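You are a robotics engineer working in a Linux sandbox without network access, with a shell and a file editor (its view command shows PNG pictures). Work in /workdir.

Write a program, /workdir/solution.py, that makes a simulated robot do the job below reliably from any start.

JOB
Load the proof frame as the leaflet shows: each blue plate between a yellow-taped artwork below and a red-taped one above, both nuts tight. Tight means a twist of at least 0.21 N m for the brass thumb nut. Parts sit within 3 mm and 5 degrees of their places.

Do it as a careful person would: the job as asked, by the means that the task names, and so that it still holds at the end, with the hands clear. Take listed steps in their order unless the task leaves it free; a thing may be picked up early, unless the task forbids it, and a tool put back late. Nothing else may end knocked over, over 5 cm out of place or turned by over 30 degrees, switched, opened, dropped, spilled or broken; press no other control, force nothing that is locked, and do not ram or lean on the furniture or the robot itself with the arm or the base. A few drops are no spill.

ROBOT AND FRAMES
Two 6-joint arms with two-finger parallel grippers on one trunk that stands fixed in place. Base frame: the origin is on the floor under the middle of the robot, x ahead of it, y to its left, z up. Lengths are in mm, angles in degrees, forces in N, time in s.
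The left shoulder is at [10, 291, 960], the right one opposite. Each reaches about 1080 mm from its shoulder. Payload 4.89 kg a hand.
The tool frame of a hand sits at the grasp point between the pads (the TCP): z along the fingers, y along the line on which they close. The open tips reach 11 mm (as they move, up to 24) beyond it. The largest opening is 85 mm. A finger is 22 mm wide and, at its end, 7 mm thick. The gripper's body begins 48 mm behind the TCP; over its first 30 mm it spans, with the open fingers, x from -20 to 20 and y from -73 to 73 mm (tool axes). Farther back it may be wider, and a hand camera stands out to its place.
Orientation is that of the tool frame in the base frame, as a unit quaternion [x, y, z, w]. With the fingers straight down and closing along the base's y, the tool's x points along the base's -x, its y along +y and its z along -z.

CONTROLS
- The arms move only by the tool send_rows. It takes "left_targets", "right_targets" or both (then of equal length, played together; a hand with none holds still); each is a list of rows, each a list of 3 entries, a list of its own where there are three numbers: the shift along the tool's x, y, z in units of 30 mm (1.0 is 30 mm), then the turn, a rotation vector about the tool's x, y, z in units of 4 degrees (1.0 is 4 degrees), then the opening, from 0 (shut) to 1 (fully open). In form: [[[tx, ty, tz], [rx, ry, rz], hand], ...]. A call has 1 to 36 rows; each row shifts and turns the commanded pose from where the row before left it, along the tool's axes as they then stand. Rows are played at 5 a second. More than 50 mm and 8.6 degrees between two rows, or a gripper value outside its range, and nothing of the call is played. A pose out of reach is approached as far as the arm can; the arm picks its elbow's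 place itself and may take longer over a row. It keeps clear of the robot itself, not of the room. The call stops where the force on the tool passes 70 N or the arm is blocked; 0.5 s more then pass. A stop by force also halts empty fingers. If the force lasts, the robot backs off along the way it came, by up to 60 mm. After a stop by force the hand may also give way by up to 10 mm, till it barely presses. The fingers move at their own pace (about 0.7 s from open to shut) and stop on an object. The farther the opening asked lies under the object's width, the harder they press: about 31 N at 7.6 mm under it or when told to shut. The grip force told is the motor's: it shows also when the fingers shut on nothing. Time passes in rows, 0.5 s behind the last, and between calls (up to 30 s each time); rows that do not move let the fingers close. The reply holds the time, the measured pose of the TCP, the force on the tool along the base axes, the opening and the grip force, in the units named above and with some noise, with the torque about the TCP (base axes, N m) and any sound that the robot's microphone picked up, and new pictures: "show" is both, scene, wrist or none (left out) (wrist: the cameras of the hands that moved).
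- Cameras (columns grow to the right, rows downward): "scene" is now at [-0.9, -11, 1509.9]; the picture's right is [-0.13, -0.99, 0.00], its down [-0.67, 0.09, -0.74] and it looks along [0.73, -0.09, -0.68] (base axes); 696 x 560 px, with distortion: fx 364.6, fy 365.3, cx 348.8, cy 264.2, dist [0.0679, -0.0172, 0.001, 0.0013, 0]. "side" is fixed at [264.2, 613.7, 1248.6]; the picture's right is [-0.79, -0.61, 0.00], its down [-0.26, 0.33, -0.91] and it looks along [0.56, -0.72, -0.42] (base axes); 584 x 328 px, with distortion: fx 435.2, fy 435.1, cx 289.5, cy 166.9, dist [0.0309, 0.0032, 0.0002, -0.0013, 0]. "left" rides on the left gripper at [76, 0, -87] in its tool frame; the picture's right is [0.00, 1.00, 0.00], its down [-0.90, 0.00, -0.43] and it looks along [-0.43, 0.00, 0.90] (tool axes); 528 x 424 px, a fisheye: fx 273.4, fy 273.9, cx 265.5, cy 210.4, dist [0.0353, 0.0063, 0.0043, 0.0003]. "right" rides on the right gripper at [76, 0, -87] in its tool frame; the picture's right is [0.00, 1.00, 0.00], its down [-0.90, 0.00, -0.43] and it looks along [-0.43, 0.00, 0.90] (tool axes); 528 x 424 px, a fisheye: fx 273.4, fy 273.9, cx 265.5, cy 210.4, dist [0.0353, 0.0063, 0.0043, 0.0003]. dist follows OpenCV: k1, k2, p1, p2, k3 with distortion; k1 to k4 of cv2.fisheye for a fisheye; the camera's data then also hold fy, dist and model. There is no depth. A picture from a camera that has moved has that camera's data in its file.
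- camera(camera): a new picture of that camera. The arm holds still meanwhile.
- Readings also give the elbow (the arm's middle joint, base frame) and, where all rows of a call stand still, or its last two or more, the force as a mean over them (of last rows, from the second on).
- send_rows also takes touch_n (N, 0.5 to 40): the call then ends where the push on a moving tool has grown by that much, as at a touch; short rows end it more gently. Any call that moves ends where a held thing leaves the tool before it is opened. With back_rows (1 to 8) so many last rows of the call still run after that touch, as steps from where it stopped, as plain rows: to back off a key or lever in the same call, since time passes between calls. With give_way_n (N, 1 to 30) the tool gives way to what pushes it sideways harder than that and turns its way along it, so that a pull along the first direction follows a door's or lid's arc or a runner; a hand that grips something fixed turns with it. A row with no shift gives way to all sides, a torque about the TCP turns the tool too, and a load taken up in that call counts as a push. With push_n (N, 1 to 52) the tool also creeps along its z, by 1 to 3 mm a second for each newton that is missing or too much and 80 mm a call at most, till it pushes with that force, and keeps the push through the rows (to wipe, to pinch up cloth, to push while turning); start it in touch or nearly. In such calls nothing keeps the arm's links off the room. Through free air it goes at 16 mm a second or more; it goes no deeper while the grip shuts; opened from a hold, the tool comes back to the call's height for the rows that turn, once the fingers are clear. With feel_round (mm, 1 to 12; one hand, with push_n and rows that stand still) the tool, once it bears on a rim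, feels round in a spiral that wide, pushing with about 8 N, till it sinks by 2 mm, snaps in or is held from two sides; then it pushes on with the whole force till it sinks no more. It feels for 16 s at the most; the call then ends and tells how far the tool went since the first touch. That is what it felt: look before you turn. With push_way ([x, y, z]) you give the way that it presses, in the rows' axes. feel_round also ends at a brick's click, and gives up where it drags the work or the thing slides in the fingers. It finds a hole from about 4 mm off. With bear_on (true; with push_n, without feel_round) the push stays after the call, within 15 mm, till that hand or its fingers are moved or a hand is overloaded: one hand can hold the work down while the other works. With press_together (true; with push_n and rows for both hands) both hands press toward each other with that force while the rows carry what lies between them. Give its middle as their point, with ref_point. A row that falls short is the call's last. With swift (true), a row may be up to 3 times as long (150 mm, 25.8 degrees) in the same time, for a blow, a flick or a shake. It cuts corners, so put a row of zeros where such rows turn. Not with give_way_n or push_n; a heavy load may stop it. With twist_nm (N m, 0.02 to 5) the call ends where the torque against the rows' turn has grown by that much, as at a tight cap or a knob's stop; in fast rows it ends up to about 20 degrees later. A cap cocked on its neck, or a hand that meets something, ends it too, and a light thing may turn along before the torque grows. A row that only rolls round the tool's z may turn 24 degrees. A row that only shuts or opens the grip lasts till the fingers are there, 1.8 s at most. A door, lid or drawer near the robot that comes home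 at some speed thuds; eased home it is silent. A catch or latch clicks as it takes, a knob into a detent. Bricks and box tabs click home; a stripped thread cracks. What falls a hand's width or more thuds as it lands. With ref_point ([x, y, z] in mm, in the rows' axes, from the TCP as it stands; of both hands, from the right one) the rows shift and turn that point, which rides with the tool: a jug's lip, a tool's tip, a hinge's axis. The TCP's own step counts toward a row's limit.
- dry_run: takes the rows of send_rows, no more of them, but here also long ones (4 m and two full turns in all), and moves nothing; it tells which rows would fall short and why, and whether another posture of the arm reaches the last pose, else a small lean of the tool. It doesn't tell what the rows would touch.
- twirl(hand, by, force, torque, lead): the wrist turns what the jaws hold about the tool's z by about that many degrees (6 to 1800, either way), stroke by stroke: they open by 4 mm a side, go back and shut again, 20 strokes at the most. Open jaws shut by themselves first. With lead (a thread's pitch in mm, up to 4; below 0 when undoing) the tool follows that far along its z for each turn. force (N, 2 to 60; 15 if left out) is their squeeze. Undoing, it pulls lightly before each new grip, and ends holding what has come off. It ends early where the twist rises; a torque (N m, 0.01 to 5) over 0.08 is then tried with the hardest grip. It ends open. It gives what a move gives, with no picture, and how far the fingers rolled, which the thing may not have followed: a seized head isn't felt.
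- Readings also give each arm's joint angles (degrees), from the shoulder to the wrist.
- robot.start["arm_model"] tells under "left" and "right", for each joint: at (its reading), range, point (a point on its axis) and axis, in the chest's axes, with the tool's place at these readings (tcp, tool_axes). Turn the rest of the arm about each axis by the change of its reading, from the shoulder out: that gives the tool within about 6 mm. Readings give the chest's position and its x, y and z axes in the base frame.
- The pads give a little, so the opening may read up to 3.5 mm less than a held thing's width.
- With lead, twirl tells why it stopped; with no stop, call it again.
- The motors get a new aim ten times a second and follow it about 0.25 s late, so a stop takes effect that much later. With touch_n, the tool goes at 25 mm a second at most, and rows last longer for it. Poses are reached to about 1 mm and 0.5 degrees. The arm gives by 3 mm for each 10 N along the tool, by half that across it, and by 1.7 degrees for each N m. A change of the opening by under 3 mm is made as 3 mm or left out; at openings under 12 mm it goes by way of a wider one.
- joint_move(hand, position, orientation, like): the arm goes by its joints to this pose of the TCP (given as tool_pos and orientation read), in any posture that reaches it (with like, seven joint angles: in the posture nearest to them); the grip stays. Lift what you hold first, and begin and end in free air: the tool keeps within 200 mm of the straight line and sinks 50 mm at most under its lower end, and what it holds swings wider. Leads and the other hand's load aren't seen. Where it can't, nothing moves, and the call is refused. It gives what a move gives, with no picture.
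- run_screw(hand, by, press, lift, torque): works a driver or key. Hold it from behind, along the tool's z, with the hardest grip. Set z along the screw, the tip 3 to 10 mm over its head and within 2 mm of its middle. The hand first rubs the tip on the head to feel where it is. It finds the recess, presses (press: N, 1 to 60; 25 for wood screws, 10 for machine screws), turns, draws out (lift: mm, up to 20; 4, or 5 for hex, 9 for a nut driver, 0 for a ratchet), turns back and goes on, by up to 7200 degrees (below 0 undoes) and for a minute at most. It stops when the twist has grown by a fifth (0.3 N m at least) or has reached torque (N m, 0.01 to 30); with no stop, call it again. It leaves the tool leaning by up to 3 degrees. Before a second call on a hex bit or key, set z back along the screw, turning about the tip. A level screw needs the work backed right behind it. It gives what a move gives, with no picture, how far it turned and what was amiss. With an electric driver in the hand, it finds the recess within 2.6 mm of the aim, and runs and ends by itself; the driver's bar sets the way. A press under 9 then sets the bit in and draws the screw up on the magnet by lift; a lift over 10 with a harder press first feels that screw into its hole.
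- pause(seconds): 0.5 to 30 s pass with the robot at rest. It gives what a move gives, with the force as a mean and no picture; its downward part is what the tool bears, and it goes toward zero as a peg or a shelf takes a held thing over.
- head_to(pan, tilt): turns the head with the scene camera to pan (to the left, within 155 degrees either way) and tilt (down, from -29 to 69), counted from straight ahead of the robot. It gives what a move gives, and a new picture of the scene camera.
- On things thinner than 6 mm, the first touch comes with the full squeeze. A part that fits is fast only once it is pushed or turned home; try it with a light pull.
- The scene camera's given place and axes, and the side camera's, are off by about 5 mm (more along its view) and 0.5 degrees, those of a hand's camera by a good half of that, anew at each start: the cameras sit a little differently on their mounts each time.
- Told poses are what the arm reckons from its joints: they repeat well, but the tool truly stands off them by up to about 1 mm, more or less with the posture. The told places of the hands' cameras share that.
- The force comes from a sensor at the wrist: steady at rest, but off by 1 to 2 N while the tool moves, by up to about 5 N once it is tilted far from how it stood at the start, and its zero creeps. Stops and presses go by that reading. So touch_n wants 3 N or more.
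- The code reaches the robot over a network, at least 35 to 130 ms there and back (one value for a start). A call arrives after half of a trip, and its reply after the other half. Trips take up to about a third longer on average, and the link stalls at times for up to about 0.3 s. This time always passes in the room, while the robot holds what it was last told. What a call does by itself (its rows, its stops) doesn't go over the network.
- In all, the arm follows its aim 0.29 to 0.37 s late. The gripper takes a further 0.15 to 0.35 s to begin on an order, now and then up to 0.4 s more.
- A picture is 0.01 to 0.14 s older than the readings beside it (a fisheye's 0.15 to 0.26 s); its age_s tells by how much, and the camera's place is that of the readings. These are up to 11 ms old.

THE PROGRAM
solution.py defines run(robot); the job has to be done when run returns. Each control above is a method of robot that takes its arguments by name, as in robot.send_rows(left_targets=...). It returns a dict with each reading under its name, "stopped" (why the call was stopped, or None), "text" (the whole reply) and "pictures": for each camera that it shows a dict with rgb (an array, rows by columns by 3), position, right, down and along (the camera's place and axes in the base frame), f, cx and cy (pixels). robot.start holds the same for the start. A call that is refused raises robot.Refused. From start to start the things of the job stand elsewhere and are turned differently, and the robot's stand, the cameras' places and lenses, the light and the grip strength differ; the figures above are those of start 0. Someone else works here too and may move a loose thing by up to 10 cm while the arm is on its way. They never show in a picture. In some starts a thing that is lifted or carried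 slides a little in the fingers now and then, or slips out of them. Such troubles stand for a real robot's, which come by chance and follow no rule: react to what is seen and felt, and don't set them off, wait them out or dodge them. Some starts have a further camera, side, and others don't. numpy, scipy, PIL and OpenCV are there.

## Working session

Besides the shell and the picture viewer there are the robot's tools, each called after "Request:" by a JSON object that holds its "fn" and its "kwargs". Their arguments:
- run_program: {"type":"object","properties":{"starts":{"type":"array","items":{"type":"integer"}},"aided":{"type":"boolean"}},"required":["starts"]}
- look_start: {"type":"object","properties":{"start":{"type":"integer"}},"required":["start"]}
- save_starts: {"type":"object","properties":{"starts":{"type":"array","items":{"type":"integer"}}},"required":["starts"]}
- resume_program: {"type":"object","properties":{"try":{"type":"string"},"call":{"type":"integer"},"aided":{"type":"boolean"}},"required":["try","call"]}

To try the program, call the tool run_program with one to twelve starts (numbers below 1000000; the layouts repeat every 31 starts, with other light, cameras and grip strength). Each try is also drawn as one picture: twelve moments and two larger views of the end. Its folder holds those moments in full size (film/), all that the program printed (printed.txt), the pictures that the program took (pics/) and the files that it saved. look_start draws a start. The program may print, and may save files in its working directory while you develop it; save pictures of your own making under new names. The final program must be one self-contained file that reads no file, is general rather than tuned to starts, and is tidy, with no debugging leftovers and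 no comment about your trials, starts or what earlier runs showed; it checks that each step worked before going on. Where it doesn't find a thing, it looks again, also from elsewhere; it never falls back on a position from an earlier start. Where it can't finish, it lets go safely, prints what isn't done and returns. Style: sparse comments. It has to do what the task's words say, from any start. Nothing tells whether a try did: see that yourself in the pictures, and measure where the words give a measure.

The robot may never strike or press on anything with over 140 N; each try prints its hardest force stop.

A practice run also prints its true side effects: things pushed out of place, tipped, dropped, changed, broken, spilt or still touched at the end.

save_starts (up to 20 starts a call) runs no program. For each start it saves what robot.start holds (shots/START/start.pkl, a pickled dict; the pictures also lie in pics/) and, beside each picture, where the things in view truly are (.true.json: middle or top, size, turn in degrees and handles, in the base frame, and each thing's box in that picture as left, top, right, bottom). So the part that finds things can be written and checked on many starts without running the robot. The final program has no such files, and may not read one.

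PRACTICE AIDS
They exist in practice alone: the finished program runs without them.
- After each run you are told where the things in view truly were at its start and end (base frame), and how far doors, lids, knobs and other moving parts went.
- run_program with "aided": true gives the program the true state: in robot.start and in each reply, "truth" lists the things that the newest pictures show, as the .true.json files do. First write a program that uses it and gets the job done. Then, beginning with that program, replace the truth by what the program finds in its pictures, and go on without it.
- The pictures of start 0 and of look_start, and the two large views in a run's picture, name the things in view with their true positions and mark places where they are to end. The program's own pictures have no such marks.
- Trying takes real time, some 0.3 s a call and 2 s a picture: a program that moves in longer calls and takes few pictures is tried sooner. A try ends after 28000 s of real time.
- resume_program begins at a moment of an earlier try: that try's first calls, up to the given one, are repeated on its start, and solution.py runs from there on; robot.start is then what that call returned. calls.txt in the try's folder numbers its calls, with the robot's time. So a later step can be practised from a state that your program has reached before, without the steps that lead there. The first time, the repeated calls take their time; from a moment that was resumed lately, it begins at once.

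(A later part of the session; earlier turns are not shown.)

View /workdir/tmp/m.png

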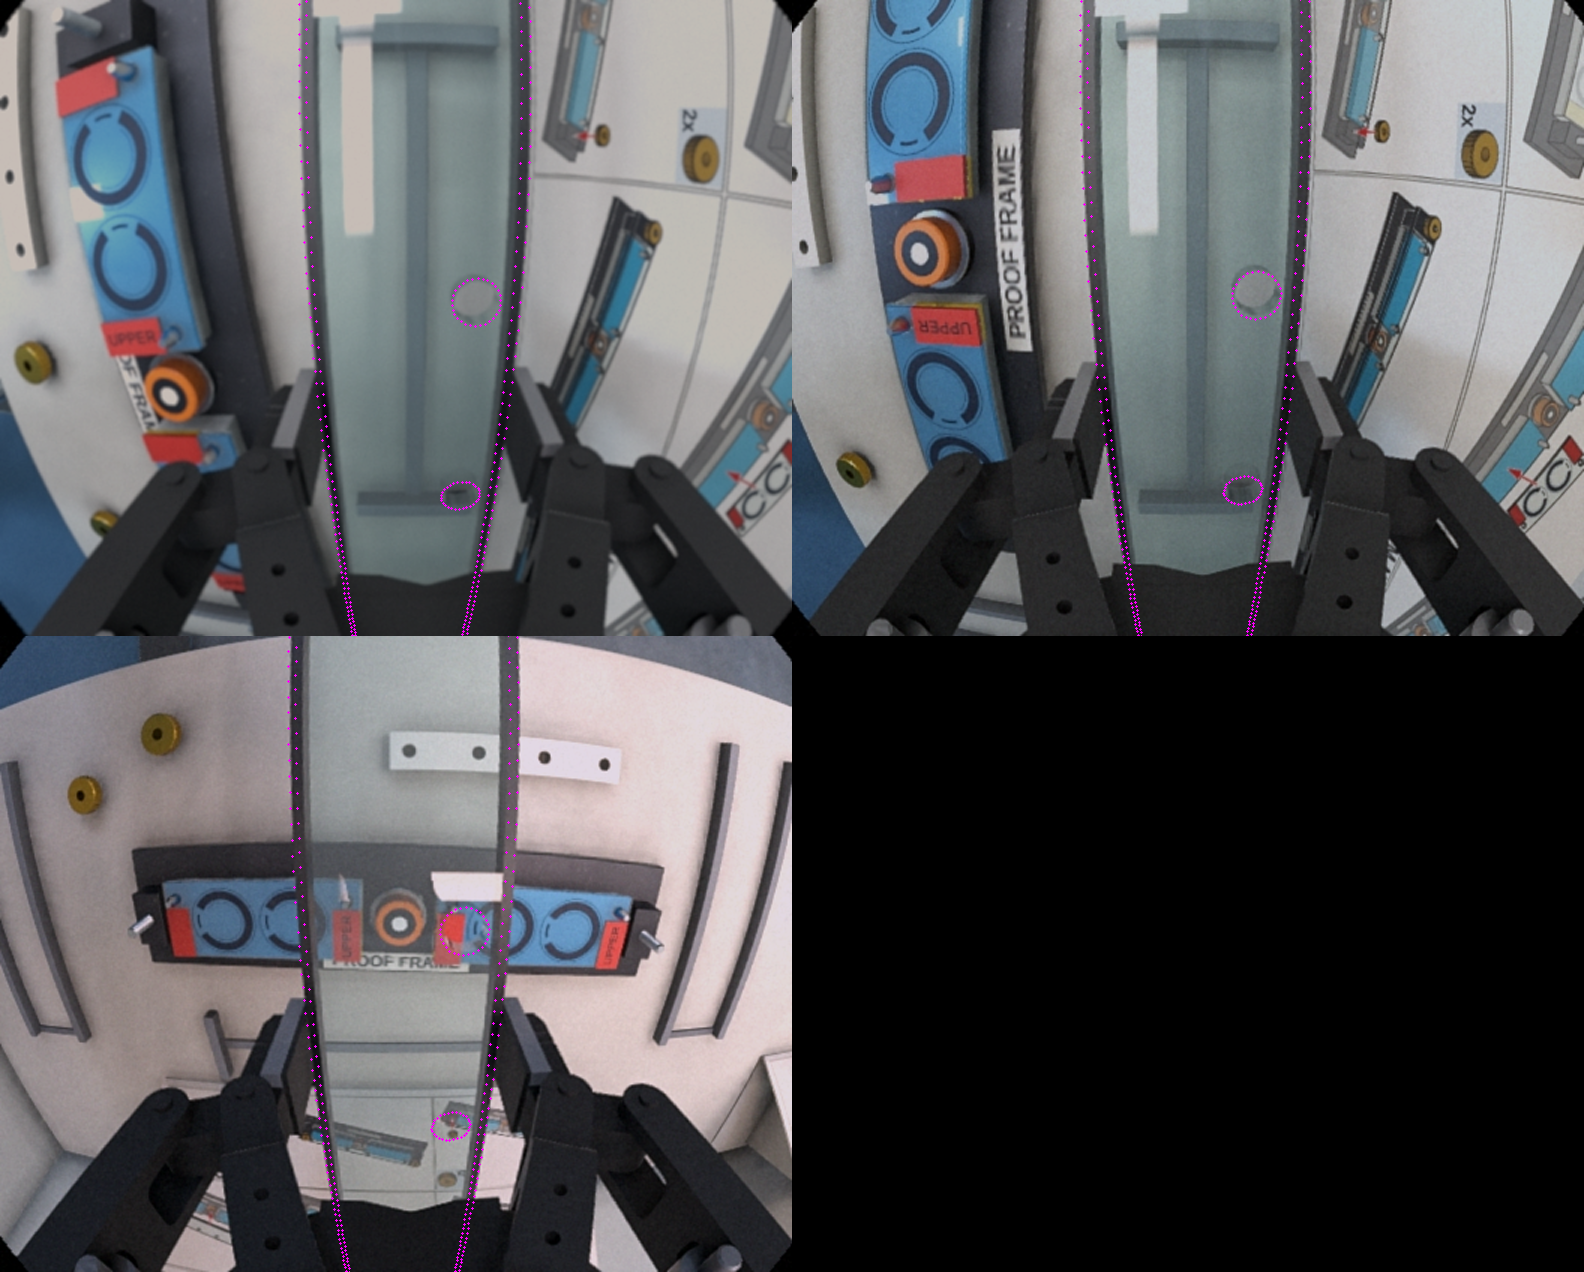

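```bash
cd /workdir && ls && wc -l src/*.py dbg.py && cat src/a_geom.py src/b_view.py
```

```text
build.py
crop.py
dbg.py
ds.py
dv.py
exp1.py
exp2.py
exp3.py
exp4.py
exp_common.py
fake.py
lib.py
lib0.py
mont.py
pics
runs
rv.py
shots
solution.py
src
start0
t2.py
t3.py
t_cal.py
t_find.py
t_plan.py
tmp
truth.py
vt.py
   81 src/a_geom.py
  208 src/b_view.py
  169 src/c_parts.py
  136 src/d_arm.py
  127 src/e_plan.py
  212 src/f_bench.py
  364 src/g_job.py
   74 dbg.py
 1371 total
"""Loads the proof frame: meter, pins, artworks and plates, lid, thumb nuts."""
import collections
import copy
import functools
import itertools
import math

import cv2
import numpy as np
from scipy import ndimage
from scipy.optimize import least_squares
from scipy.spatial.transform import Rotation

HANDS = ('left', 'right')
SIDE = {'left': 1, 'right': -1}
SHOULDER = {hand: np.array([60., 420. * SIDE[hand], 960.]) for hand in HANDS}
BENCH = 740.
UP = np.array([0., 0., 1.])
DOWN = np.diag([-1., 1., -1.])


# ---------------------------------------------------------------- geometry

def turn(vector):
    return Rotation.from_rotvec(vector, degrees=True).as_matrix()


def turn_vector(R):
    return Rotation.from_matrix(R).as_rotvec(degrees=True)


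def pose(p=(0, 0, 0), R=np.eye(3)):
    T = np.eye(4)
    T[:3, :3], T[:3, 3] = R, p
    return T


def flat(x, y, z, yaw=0.):
    return pose((x, y, z), turn([0, 0, yaw]))


def yaw_of(T):
    return np.degrees(np.arctan2(T[1, 0], T[0, 0]))


def tilt_of(T):
    return np.degrees(np.arccos(np.clip(T[2, 2], -1, 1)))


def wrap(angle):
    return (angle + 180) % 360 - 180


def apply(T, P):
    return np.asarray(P, float) @ T[:3, :3].T + T[:3, 3]


def inverse(T):
    return pose(-T[:3, :3].T @ T[:3, 3], T[:3, :3].T)


def nudge(T, step):
    """T shifted and turned along its own axes."""
    return T @ pose(step[:3], turn(step[3:6]))


def shifted(T, offset):
    return pose(T[:3, 3] + offset, T[:3, :3])


def raised(T, height):
    return shifted(T, height * UP)


def norm(v):
    return np.linalg.norm(v, axis=-1)


def apart(A, B):
    return norm(A[:2, 3] - B[:2, 3])


# ---------------------------------------------------------------- pictures

def tip_length(opening):
    """How far the fingertips reach beyond the TCP."""
    return np.interp(opening, [0, 15, 29, 40, 56, 70, 85], [23.8, 24.2, 23.5, 22.5, 19.8, 16.2, 10.9])


def gripper_blocks(opening):
    """The gripper as blocks (the four corners of one end, then of the other) in the tool frame."""
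    tip, w = tip_length(opening), opening / 2

    def block(*levels):
        return [(sx * x, y, z) for x, ys, z in levels for sx in (-1, 1) for y in ys]

    blocks = [block((15, (-38, 38), -56), (37, (-38, 38), -70)), block((37, (-38, 38), -70), (38, (-42, 42), -140))]
    for s in (-1, 1):
        blocks.append(block((11, (s * w, s * (w + 7)), tip), (11, (s * w, s * (w + 7)), tip - 18)))
        blocks.append(block((11, (s * w, s * (w + 7)), tip - 18), (14, (s * w, s * (w + 22)), tip - 40)))
        blocks.append(block((16, (s * (w + 1), s * (w + 24)), tip - 41), (20, (s * 10, s * (45 + w * .6)), -66)))
    return [np.array(b, float) for b in blocks]


class View:
    """A picture, the pose of its camera and the pixels that show the room."""

    def __init__(self, picture, tool=None, mount=None, opening=85):
        self.f = np.array([picture['f'], picture['fy']])
        self.centre = np.array([picture['cx'], picture['cy']])
        self.dist = np.array(picture['dist'], float)
        self.fisheye = picture['model'] == 'fisheye'
        self.tool = tool
        self.T = camera_pose(picture) if tool is None else tool @ mount
        rgb = picture['rgb'].astype(np.float32)
        v, u = np.indices(rgb.shape[:2])
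        self.mask = np.hypot(u - self.centre[0], v - self.centre[1]) < .575 * rgb.shape[1]
        self.mask[:3], self.mask[-3:], self.mask[:, :3], self.mask[:, -3:] = False, False, False, False
        if tool is not None:
            self.mask = self.without([apply(tool, block) for block in gripper_blocks(opening)], 4).mask
        self.rgb = rgb / self.white(rgb)

    def without(self, blocks, margin=2):
        """This view with blocks blanked out."""
        hidden = np.zeros(self.mask.shape, np.uint8)
        for corners in blocks:
            steps = np.linspace(0, 1, 2 + int(np.ptp(corners, axis=0).max() / 20))
            for pair in zip(steps, steps[1:]):
                piece = np.vstack([corners[:4] + s * (corners[4:] - corners[:4]) for s in pair])
                uv = self.project((piece[:, None] + piece[None]).reshape(-1, 3) / 2)
                cv2.fillConvexPoly(hidden, cv2.convexHull(uv.round().astype(np.int32)), 1)
        view = copy.copy(self)
        view.mask = self.mask & (cv2.dilate(hidden, np.ones((2 * margin + 1,) * 2, np.uint8)) == 0)
        return view

    def white(self, rgb):
        """The colour of the pale surfaces, which make up most of a picture."""
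        seen = rgb[self.mask][::7] + 1
        level = seen.mean(1)
        pale = (level > np.percentile(level, 45)) & (np.ptp(seen, axis=1) < .35 * level)
        return np.median(seen[pale] if pale.sum() > 50 else seen, axis=0)

    def pixels(self, c):
        d = self.dist
        if self.fisheye:
            r = np.hypot(c[..., 0], c[..., 1]) + 1e-9
            a = np.arctan2(r, c[..., 2])
            q = a * a
            xy = c[..., :2] * (a * (1 + q * (d[0] + q * (d[1] + q * (d[2] + q * d[3])))) / r)[..., None]
        else:
            x, y = np.moveaxis(np.clip(c[..., :2] / np.maximum(c[..., 2:], 1), -1.7, 1.7), -1, 0)
            q = x * x + y * y
            k = 1 + q * (d[0] + q * (d[1] + q * d[4]))
            xy = np.stack([x * k + 2 * d[2] * x * y + d[3] * (q + 2 * x * x),
                           y * k + 2 * d[3] * x * y + d[2] * (q + 2 * y * y)], -1)
        return xy * self.f + self.centre

    def project(self, P):
        return self.pixels(apply(inverse(self.T), P))

    def read(self, uv, image=None):
        """Values at pixel positions (rows x columns x 2), and whether they show the room."""
        uv = np.ascontiguousarray(uv, np.float32)
        values = cv2.remap(self.rgb if image is None else image, uv, None, cv2.INTER_LINEAR)
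        return values, cv2.remap(self.mask.view(np.uint8), uv, None, cv2.INTER_NEAREST) > 0

    def colours(self, P):
        values, seen = self.read(self.project(P)[None])
        return values[0], seen[0]


def camera_pose(picture):
    axes = np.array([picture['right'], picture['down'], picture['along']], float).T
    return pose(picture['position'], Rotation.from_matrix(axes).as_matrix())


# ---------------------------------------------------------------- fitting outlines

# An outline is an array with a row for each edge point: place (3), outward normal (3),
# colour weights that are higher inside than outside (3), height of the wall below (or, if negative, above) the edge.
BRIGHT = np.array([1., 1., 1.]) / 3
DARK = -BRIGHT


def line(a, b, tone, wall=0., step=3.):
    """An edge from a to b with the inside on its left."""
    a, b = np.array(a, float), np.array(b, float)
    n = max(2, int(norm(b - a) / step))
    P = a + np.linspace(1.5, norm(b - a) - 1.5, n)[:, None] * (b - a) / norm(b - a)
    out = np.cross(b - a, UP) / norm(b - a)
    return np.hstack([P, np.tile(np.r_[out, tone, wall], (n, 1))])


def rectangle(x0, x1, y0, y1, z, tone, wall=0., step=3.):
    corners = [(x0, y0, z), (x1, y0, z), (x1, y1, z), (x0, y1, z)]
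    return np.vstack([line(a, b, tone, wall, step) for a, b in zip(corners, corners[1:] + corners[:1])])


def circle(x, y, z, r, tone, wall=0., count=24, span=(0, 360)):
    a = np.radians(np.linspace(*span, count, endpoint=False))
    out = np.stack([np.cos(a), np.sin(a), 0 * a], 1)
    return np.hstack([[x, y, z] + r * out, out, np.tile(np.r_[tone, wall], (count, 1))])


def trace(view, T, outline):
    """The outline in the picture: pixels, directions along and out, and which edges stand clear of their walls."""
    P, out = outline[:, :3], outline[:, 3:6]
    uv = view.project(apply(T, P))
    along = view.project(apply(T, P + np.cross(UP, out) * .2)) - uv
    along /= norm(along)[:, None] + 1e-9
    normal = along[:, ::-1] * [1, -1]
    normal *= np.sign(((view.project(apply(T, P + out * .2)) - uv) * normal).sum(1))[:, None]
    wall = ((view.project(apply(T, P - UP * outline[:, 9:10])) - uv) * normal).sum(1)
    return uv, along, normal, (wall < .4) | ((wall > 3.5) & (outline[:, 6:9].sum(1) > .5))


def find_edges(view, T, outline, reach, least=.025):
    """Where the outline's edges are in the picture: rows used, pixels, normals, and how many were in view."""
    uv, along, normal, clear = trace(view, T, outline)
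    offsets = np.arange(-reach - 1.5, reach + 1.6, .5)
    grid = uv[:, None] + offsets[:, None] * normal[:, None]
    strips = [view.read(grid + k * along[:, None]) for k in (-1, 0, 1)]
    profile = sum((values * outline[:, None, 6:9]).sum(2) for values, _ in strips) / 3
    middle = len(offsets) // 2
    seen = clear & strips[1][1][:, middle - 3:middle + 4].all(1)
    slope = -ndimage.gaussian_filter1d(profile, 1.3, axis=1, order=1, mode='nearest') * 2
    slope[~ndimage.binary_erosion(strips[1][1], np.ones((1, 5)), border_value=1)] = 0
    peaks = (slope[:, 1:-1] >= slope[:, :-2]) & (slope[:, 1:-1] > slope[:, 2:])
    merit = np.where(peaks, slope[:, 1:-1], 0) * np.exp(-(offsets[1:-1] / (reach + 1)) ** 2)
    best = merit.argmax(1) + 1
    rows = np.arange(len(outline))
    a, b, c = (slope[rows, best + k] for k in (-1, 0, 1))
    shift = offsets[best] + .25 * (a - c) / np.minimum(a - 2 * b + c, -1e-9)
    used = seen & (merit.max(1) > 0) & (b > least)
    return used, (uv + shift[:, None] * normal)[used], normal[used], seen.sum()


def fit(views, T, outline, free=(0, 1, 5), reaches=(8, 4, 2), slack=(30, 30, 30, 15, 15, 15), least=.35):
    """Moves T along its free axes until the outline lies on the pictures' edges.

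    Returns the pose and the share of the edge points in view that agree with it."""
    free, start = list(free), T
    slack = np.array(slack, float)[free]

    def moved(x):
        step = np.zeros(6)
        step[free] = x
        return nudge(start, step)

    x, share = np.zeros(len(free)), 0.
    for reach in reaches:
        found = [(v, *find_edges(v, moved(x), outline, reach)) for v in views]

        def misfit(x):
            T = moved(x)
            return np.concatenate([((v.project(apply(T, outline[used, :3])) - uv) * normal).sum(1)
                                   for v, used, uv, normal, _ in found] + [x / slack])

        result = least_squares(misfit, x, loss='cauchy', f_scale=reach / 5, max_nfev=15)
        x = result.x
        in_view = sum(f[4] for f in found)
        share = (np.abs(result.fun[:-len(x)]) < .8).sum() / max(in_view, least * len(outline))
    return moved(x), share


def calibrate(views, mount, T, outline):
    """Fits the camera's mount on the hand together with the pose of a level thing seen from several sides."""
    slack = np.array([4, 4, 3, .4, .4, .4, 30, 30, 2, 15])

    def moved(x):
        for v in views:
            v.T = v.tool @ nudge(mount, x)
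        return nudge(T, [*x[6:9], 0, 0, x[9]])

    x = np.zeros(10)
    found = [(v, *find_edges(v, fit([v], T, outline, reaches=(16, 8, 4))[0], outline, 3)) for v in views]
    for reach in (20, 6, 3, 2):
        if reach < 20:
            found = [(v, *find_edges(v, moved(x), outline, reach)) for v in views]

        def misfit(x):
            thing = moved(x)
            return np.concatenate([((v.project(apply(thing, outline[used, :3])) - uv) * normal).sum(1)
                                   for v, used, uv, normal, _ in found] + [x / slack])

        result = least_squares(misfit, x, loss='cauchy', f_scale=reach / 5, max_nfev=15)
        x = result.x
    return nudge(mount, x), moved(x), (np.abs(result.fun) < .8).sum() / max(sum(f[4] for f in found), 200)
```

```bash
cd /workdir && cat src/c_parts.py src/d_arm.py
```

```text
# ---------------------------------------------------------------- the parts

# A part's frame lies under its middle: x along its length, y toward its register holes.
PEDESTALS = (-95., 95.)
PIN_HOLES = (-156., -34., 34., 156.)
STUDS = (-182., 182.)
SOCKETS = (-67.5, -22.5, 22.5, 67.5)
HOLE_Y, FLOOR, DECK, STUD_TOP, RAIL_TOP = 16., 12.5, 29., 61., 14.
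LAYERS = ('yellow', 'blue', 'red')
SIZE = {'yellow': (140, 56, 3), 'blue': (140, 56, 1), 'red': (140, 56, 3), 'lid': (394, 56, 8),
        'pin': (8, 8, 34), 'meter': (31.5, 31.5, 21), 'nut': (28.5, 28.5, 15)}
ROUND = ('pin', 'meter', 'nut')
NAME = {'yellow': 'yellow-taped artwork', 'blue': 'blue plate', 'red': 'red-taped artwork', 'lid': 'lid',
        'pin': 'register pin', 'meter': 'light meter', 'nut': 'thumb nut'}

WARM = np.array([.55, 0, -.55])
DECKS = [np.vstack([rectangle(x - 70.1, x + 70.1, -24.1, 24.1, DECK, BRIGHT, 16)]
                   + [circle(x + side, HOLE_Y, DECK, 3.9, DARK, -18) for side in (-61, 61)]) for x in PEDESTALS]
RIM = np.vstack([rectangle(-204.9, 204.9, -47.9, 47.9, 11.9, DARK, 12, 5),
                 rectangle(-203.9, 203.9, -47.4, 47.4, 1.9, DARK, -10, 5),
                 rectangle(-55.2, 55.2, -46.1, -31.8, 13.3, BRIGHT, step=2)])
ARTWORK = np.vstack([rectangle(x - 9.1, x + 9.1, -28.3, 9.1, 2.7, WARM) for x in (-61.1, 61.1)]
                    + [circle(x, 0, 3, r, tone, span=(-135, 145))
                       for x in (-25.5, 25.5) for r, tone in ((21.9, DARK), (16.2, BRIGHT))])
OUTLINE = {
    'base': np.vstack(DECKS + [RIM]),
    'yellow': ARTWORK,
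    'red': ARTWORK,
    'blue': np.vstack([rectangle(-70, 70, -28, 28, .8, -WARM)]
                      + [circle(x, HOLE_Y, .8, 4.25, WARM, count=20) for x in (-61, 61)]),
    'lid': np.vstack([rectangle(-196.8, 196.8, -28.1, 28.1, z, DARK, wall, 4) for z, wall in ((8, 8), (.3, -8))]
                     + [circle(x, 0, 8, 4.5, DARK, count=12) for x in STUDS]),
    'nut': np.vstack([circle(0, 0, 15, 14.05, WARM, 10, 36), circle(0, 0, 5.2, 14.05, WARM, -10, 36),
                      circle(0, 0, 15, 4.1, DARK, count=12)]),
    'meter': np.vstack([circle(0, 0, 20.2, 15.75, WARM, 20, 36), circle(0, 0, 1, 15.75, WARM, -20, 36),
                        circle(0, 0, 21.2, 10.8, -WARM), circle(0, 0, 21.2, 5.1, BRIGHT, count=16)]),
    'holder': np.vstack([rectangle(-79.8, 79.8, -12.45, 12.45, 12.1, BRIGHT, 12)]
                        + [circle(x, 0, 12.1, 4.6, DARK, -22) for x in SOCKETS]),
    'rack': np.vstack([rectangle(-140, 140, y - 5.1, y + 5.1, z, DARK, wall, 4)
                       for y in (-40, 40) for z, wall in ((RAIL_TOP, 14), (.3, -14))]
                      + [line((x, -y, z), (x, y, z), DARK, wall, 2)
                         for x, y in ((132, -30), (138, 30)) for z, wall in ((6, 6), (.3, -6))]),
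}

# Solid shapes, as boxes (x0, x1, y0, y1, z0, z1).
SOLID = {kind: [(-l / 2, l / 2, -w / 2, w / 2, 0, h)] for kind, (l, w, h) in SIZE.items()}
SOLID['base'] = ([(-205, 205, -48, 48, 0, 13), (-20, 20, -20, 20, 0, 21)]
                 + [(x - 70, x + 70, -24, 24, 0, DECK) for x in PEDESTALS]
                 + [(x - 12, x + 12, -20, 20, 0, 35) for x in STUDS] + [(x - 4, x + 4, -4, 4, 0, STUD_TOP) for x in STUDS])
SOLID['rack'] = [(-140, 140, y - 5, y + 5, 0, RAIL_TOP) for y in (-40, 40)] + [(131, 139, -35, 35, 0, 6)]
SOLID['stand'] = [(x - 5, x + 5, -42, 42, 0, RAIL_TOP) for x in (-130, 130)] + [(-125, 125, -5, 5, 0, 6)]
SOLID['holder'] = [(-80, 80, -12.5, 12.5, 0, 12)]
SOLID['leaflet'] = [(-215, 215, 0, 330, -40, 0)]
LEAFLET_BEHIND_STAND = pose((0, 48, 0), turn([54, 0, 0]))


class Thing:
    def __init__(self, kind, T):
        self.kind, self.T = kind, T

    def blocks(self):
        return [apply(self.T, list(itertools.product(box[:2], box[2:4], box[4:]))) for box in SOLID[self.kind]]


def hide(view, things):
    return view.without([block for thing in things for block in thing.blocks()])


# ---------------------------------------------------------------- finding parts

def search(view, outline, level, centre, extent, count=4, yaws=(0, 360), cell=2.):
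    """The level poses around centre at which the outline matches best."""
    size = norm(outline[:, :2]).max()
    points = outline[::max(1, len(outline) // 150)]
    pad = int(size / cell) + 2
    nx, ny = (int(e / cell) for e in np.broadcast_to(extent, 2))
    X, Y = np.meshgrid(centre[0] + cell * np.arange(-nx - pad, nx + pad + 1),
                       centre[1] + cell * np.arange(-ny - pad, ny + pad + 1))

    @functools.cache
    def plane(height):
        colour, seen = view.read(view.project(np.stack([X, Y, 0 * X + level + height], -1)))
        return colour, cv2.erode(seen.view(np.uint8), np.ones((3, 3))).astype(np.float32)

    @functools.cache
    def edges(height, tone, direction):
        colour, seen = plane(height)
        smooth = cv2.GaussianBlur(colour @ np.float32(tone), (0, 0), .8)
        gx, gy = (cv2.Sobel(smooth, -1, *d) / -8 for d in ((1, 0), (0, 1)))
        a = np.float32(direction * np.pi / 8)
        match = (np.maximum(gx * np.cos(a) + gy * np.sin(a), 0) / (np.hypot(gx, gy) + .03)) ** 2 * seen
        return cv2.blur(cv2.dilate(match, np.ones((3, 3))), (2, 2)) + match - .4 * seen

    best = np.full((2 * ny + 1, 2 * nx + 1), -1e3, np.float32)
    best_yaw = best.copy()
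    for yaw in np.arange(*yaws, np.degrees(2 * cell / size)):
        R = turn([0, 0, yaw])
        score = np.zeros_like(best)
        for point, (i, j, _) in zip(points, (points[:, :3] @ R.T / cell).round().astype(int) + pad):
            direction = round((math.degrees(math.atan2(point[4], point[3])) + yaw) / 22.5) % 16
            response = edges(6 * round(point[2] / 6), tuple(point[6:9]), direction)
            score += response[j:j + 2 * ny + 1, i:i + 2 * nx + 1]
        best_yaw[score > best] = yaw
        best = np.maximum(best, score)
    found = []
    for _ in range(count):
        j, i = np.unravel_index(best.argmax(), best.shape)
        if best[j, i] < -.1 * len(points):
            break
        found.append(flat(centre[0] + cell * (i - nx), centre[1] + cell * (j - ny), level, best_yaw[j, i]))
        cv2.circle(best, (int(i), int(j)), int(min(size, 25) / cell), -1e3, -1)
    return found


def colour_fits(view, kind, T):
    """Tells yellow tape from red, and brass from orange."""
    if kind in ('yellow', 'red'):
        spots = [(x, y, 2.7) for x in (-67, -55, 55, 67) for y in (-24, -10, 5)]
    elif kind in ('nut', 'meter'):
        spots = circle(0, 0, SIZE[kind][2], 13 if kind == 'meter' else 9, DARK)[:, :3]
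    else:
        return True
    colours, seen = view.colours(apply(T, spots))
    if not seen.any():
        return False
    r, g, b = np.median(colours[seen], axis=0)
    return r - b > .08 and (g - b > .55 * (r - b)) == (kind in ('yellow', 'nut'))


def refit(views, kind, T, reaches=(8, 4, 2)):
    """The pose of a part that is near T, and how well it fits (0 to 1)."""
    free = range(6) if kind in LAYERS else (0, 1) if kind in ROUND else (0, 1, 5)
    T, share = fit(views, T, OUTLINE[kind], free, reaches)
    return T, share * colour_fits(views[-1], kind, T)


def find(view, kind, level, centre, extent, count=3, least=.6, cell=2.):
    """The parts of a kind that the picture shows around centre, best first."""
    yaws = (0, 1) if kind in ROUND else (0, 180) if kind in ('lid', 'holder', 'base', 'blue') else (0, 360)
    found = []
    for T in search(view, OUTLINE[kind], level, centre, extent, count, yaws, cell):
        ways = [T, T @ flat(0, 0, 0, 180)] if kind in ('base', 'blue') else [T]
        T, share = max((refit([view], kind, way, (5, 3, 2)) for way in ways), key=lambda f: f[1])
        if share > least and all(apart(T, other) > 12 for other, _ in found):
            found.append((T, share))
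    return sorted(found, key=lambda f: -f[1])


def find_rack(view, level, centre, yaw):
    outline = OUTLINE['rack']
    clear = trace(view, flat(*centre[:2], level, yaw), outline)[3]
    fits = [fit([view], T @ pose((0, y, 0)), outline, reaches=(3, 2), least=.45)
            for T in search(view, outline[clear], level, centre, (90, 90), 3, (yaw - 6, yaw + 7), 1.5)
            for y in (-9, -4, 0, 4, 9)]
    return max(fits, key=lambda f: f[1], default=(None, 0))


def facing_its_holes(views, T):
    """The lid's pose, turned so that y points to its pin holes, where the glass's green tint is missing."""
    def redness(y):
        spots = [(x + dx, y + dy, 4) for x in PIN_HOLES[1:3] for dx in (-2, 0, 2) for dy in (-2, 0, 2)]
        total = 0.
        for view in views:
            (hole, seen), (glass, also) = (view.colours(apply(T, np.add(spots, (dx, 0, 0)))) for dx in (0, 14))
            total += ((hole - glass)[seen & also] @ [1, -1, 0]).sum()
        return total

    return T if redness(HOLE_Y) >= redness(-HOLE_Y) else T @ flat(0, 0, 0, 180)


# ---------------------------------------------------------------- arms

class Trouble(Exception):
    """A step went wrong and may be tried again."""


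def leaning(lean):
    """The turn that tips the wrist toward the horizontal vector lean by its length in degrees."""
    return turn([-lean[1], lean[0], 0])


def hand_pose(p, yaw=0., lean=(0, 0)):
    """At yaw 0 the jaws close along y and the camera is on the robot's side."""
    return pose(p, leaning(lean) @ turn([0, 0, yaw]) @ DOWN)


def yaw_and_lean(T):
    back = -T[:3, 2]
    lean = back[:2] / (norm(back[:2]) + 1e-12) * np.degrees(np.arccos(np.clip(back[2], -1, 1)))
    return yaw_of(leaning(lean).T @ T[:3, :3] @ DOWN), lean


def wrist_of(T):
    return T[..., :3, 3] - 242 * T[..., :3, 2]


def spare_reach(hand, T, lift=0.):
    """How much farther the elbow could stretch at these tool poses."""
    d = wrist_of(T) + lift * UP - SHOULDER[hand]
    heading = np.arctan2(d[..., 1], d[..., 0]) + SIDE[hand] * np.arcsin(134 / np.maximum(norm(d[..., :2]), 135))
    ahead = np.stack([np.cos(heading), np.sin(heading), 0 * heading], -1)
    link = np.cross(np.cross(UP, ahead), T[..., :3, 2])
    link *= (np.sign((link * ahead).sum(-1)) / norm(link))[..., None]
    d = d - 100 * link
    return 812 - np.hypot((d * ahead).sum(-1), d[..., 2])


class Arm:
    """One arm: its readings, its moves and what it holds."""

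    def __init__(self, robot, hand):
        self.robot, self.hand = robot, hand
        self.update(robot.start)
        self.aim = self.T
        self.asked = min(self.opening, 85.)
        self.mount = inverse(self.T) @ camera_pose(robot.start['pictures'][hand])
        self.level = BENCH
        self.held = None
        self.hold = None

    def update(self, reply):
        def reading(name):
            return reply.get(f'{self.hand}_{name}')

        self.T = pose(reading('tool_pos'), Rotation.from_quat(reading('orientation')).as_matrix())
        self.opening, self.moment = reading('opening'), np.array(reading('moment'), float)
        joints = reading('joint angles')
        self.roll = SIDE[self.hand] * (joints[6] - joints[0])
        self.stopped = reply.get('stopped')

    def command(self, name, **arguments):
        reply = getattr(self.robot, name)(**arguments)
        self.update(reply)
        self.aim = self.T
        return reply

    def play(self, poses, openings=None, **options):
        """Sends the poses as rows. True if they ran to their end."""
        steps = list(zip(poses, [self.asked] * len(poses) if openings is None else openings))
        for first in range(0, len(steps), 36):
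            rows, aim = [], self.aim
            for T, self.asked in steps[first:first + 36]:
                step = inverse(aim) @ T
                rows.append([list(step[:3, 3] / 30), list(turn_vector(step[:3, :3]) / 4), self.asked / 85])
                aim = T
            self.command('send_rows', **{self.hand + '_targets': rows}, **options)
            if self.stopped:
                return False
            if 'push_n' not in options:
                error = inverse(aim) @ self.T
                share = 1. if norm(error[:3, 3]) > 3 else .25
                self.aim = nudge(aim, share * np.r_[error[:3, 3], turn_vector(error[:3, :3])])
        return True

    def path(self, goals, step=40., angle=8.):
        """Poses through the goals that keep a held thing level and never roll the wrist through its back side."""
        upright = np.eye(4)
        if self.held:
            upright = pose(R=self.hold[:3, :3].T @ turn([0, 0, yaw_and_lean(self.hold)[0]]) @ DOWN)
        start = self.aim[:3, 3]
        yaw0, lean0 = yaw_and_lean(self.aim @ upright)
        yaw0 = self.roll + wrap(yaw0 - self.roll)
        poses = []
        for goal in goals:
            yaw1, lean1 = yaw_and_lean(goal @ upright)
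            if abs(wrap(yaw1 - yaw0)) < 20:
                yaw1 = yaw0 + wrap(yaw1 - yaw0)
            shift = goal[:3, 3] - start
            n = int(max(norm(shift) / step, (abs(yaw1 - yaw0) + norm(lean1 - lean0)) / angle)) + 1
            poses += [hand_pose(start + s * shift, yaw0 + s * (yaw1 - yaw0), lean0 + s * (lean1 - lean0)) @ upright.T
                      for s in np.arange(1, n + 1) / n]
            start, yaw0, lean0 = goal[:3, 3], yaw1, lean1
        return poses

    def move(self, *goals, step=40., rest=0, **options):
        """A move through free air."""
        if not self.play(self.path(goals, step) + [goals[-1]] * rest, **options):
            raise Trouble(f'the {self.hand} arm {self.stopped}')

    def feel(self, goal, force=4., step=3.):
        """A slow move that ends at a touch. True if it touched."""
        return not self.play(self.path([goal], step, 2.), touch_n=force)

    def grip(self, opening, rows=3):
        self.play([self.aim] * rows, [float(np.clip(opening, 0, 85))] * rows)

    def press(self, force, rows=6, **options):
        """Pushes straight down."""
        self.play([self.aim] * rows, push_n=force, push_way=list(-self.aim[2, :3]), **options)

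    def look(self):
        picture = self.robot.camera(camera=self.hand)['pictures'][self.hand]
        return View(picture, self.T, self.mount, self.opening)

    def carried(self):
        """The pose of the held thing."""
        return self.T @ inverse(self.hold)

    def lowest(self, T):
        """The height of the lowest point of the hand and its load at the tool pose T."""
        points = gripper_points(56)
        if self.held:
            points = np.vstack([points, *Thing(self.held.kind, inverse(self.hold)).blocks()])
        return (points @ T[2, :3]).min() + T[2, 3]
```

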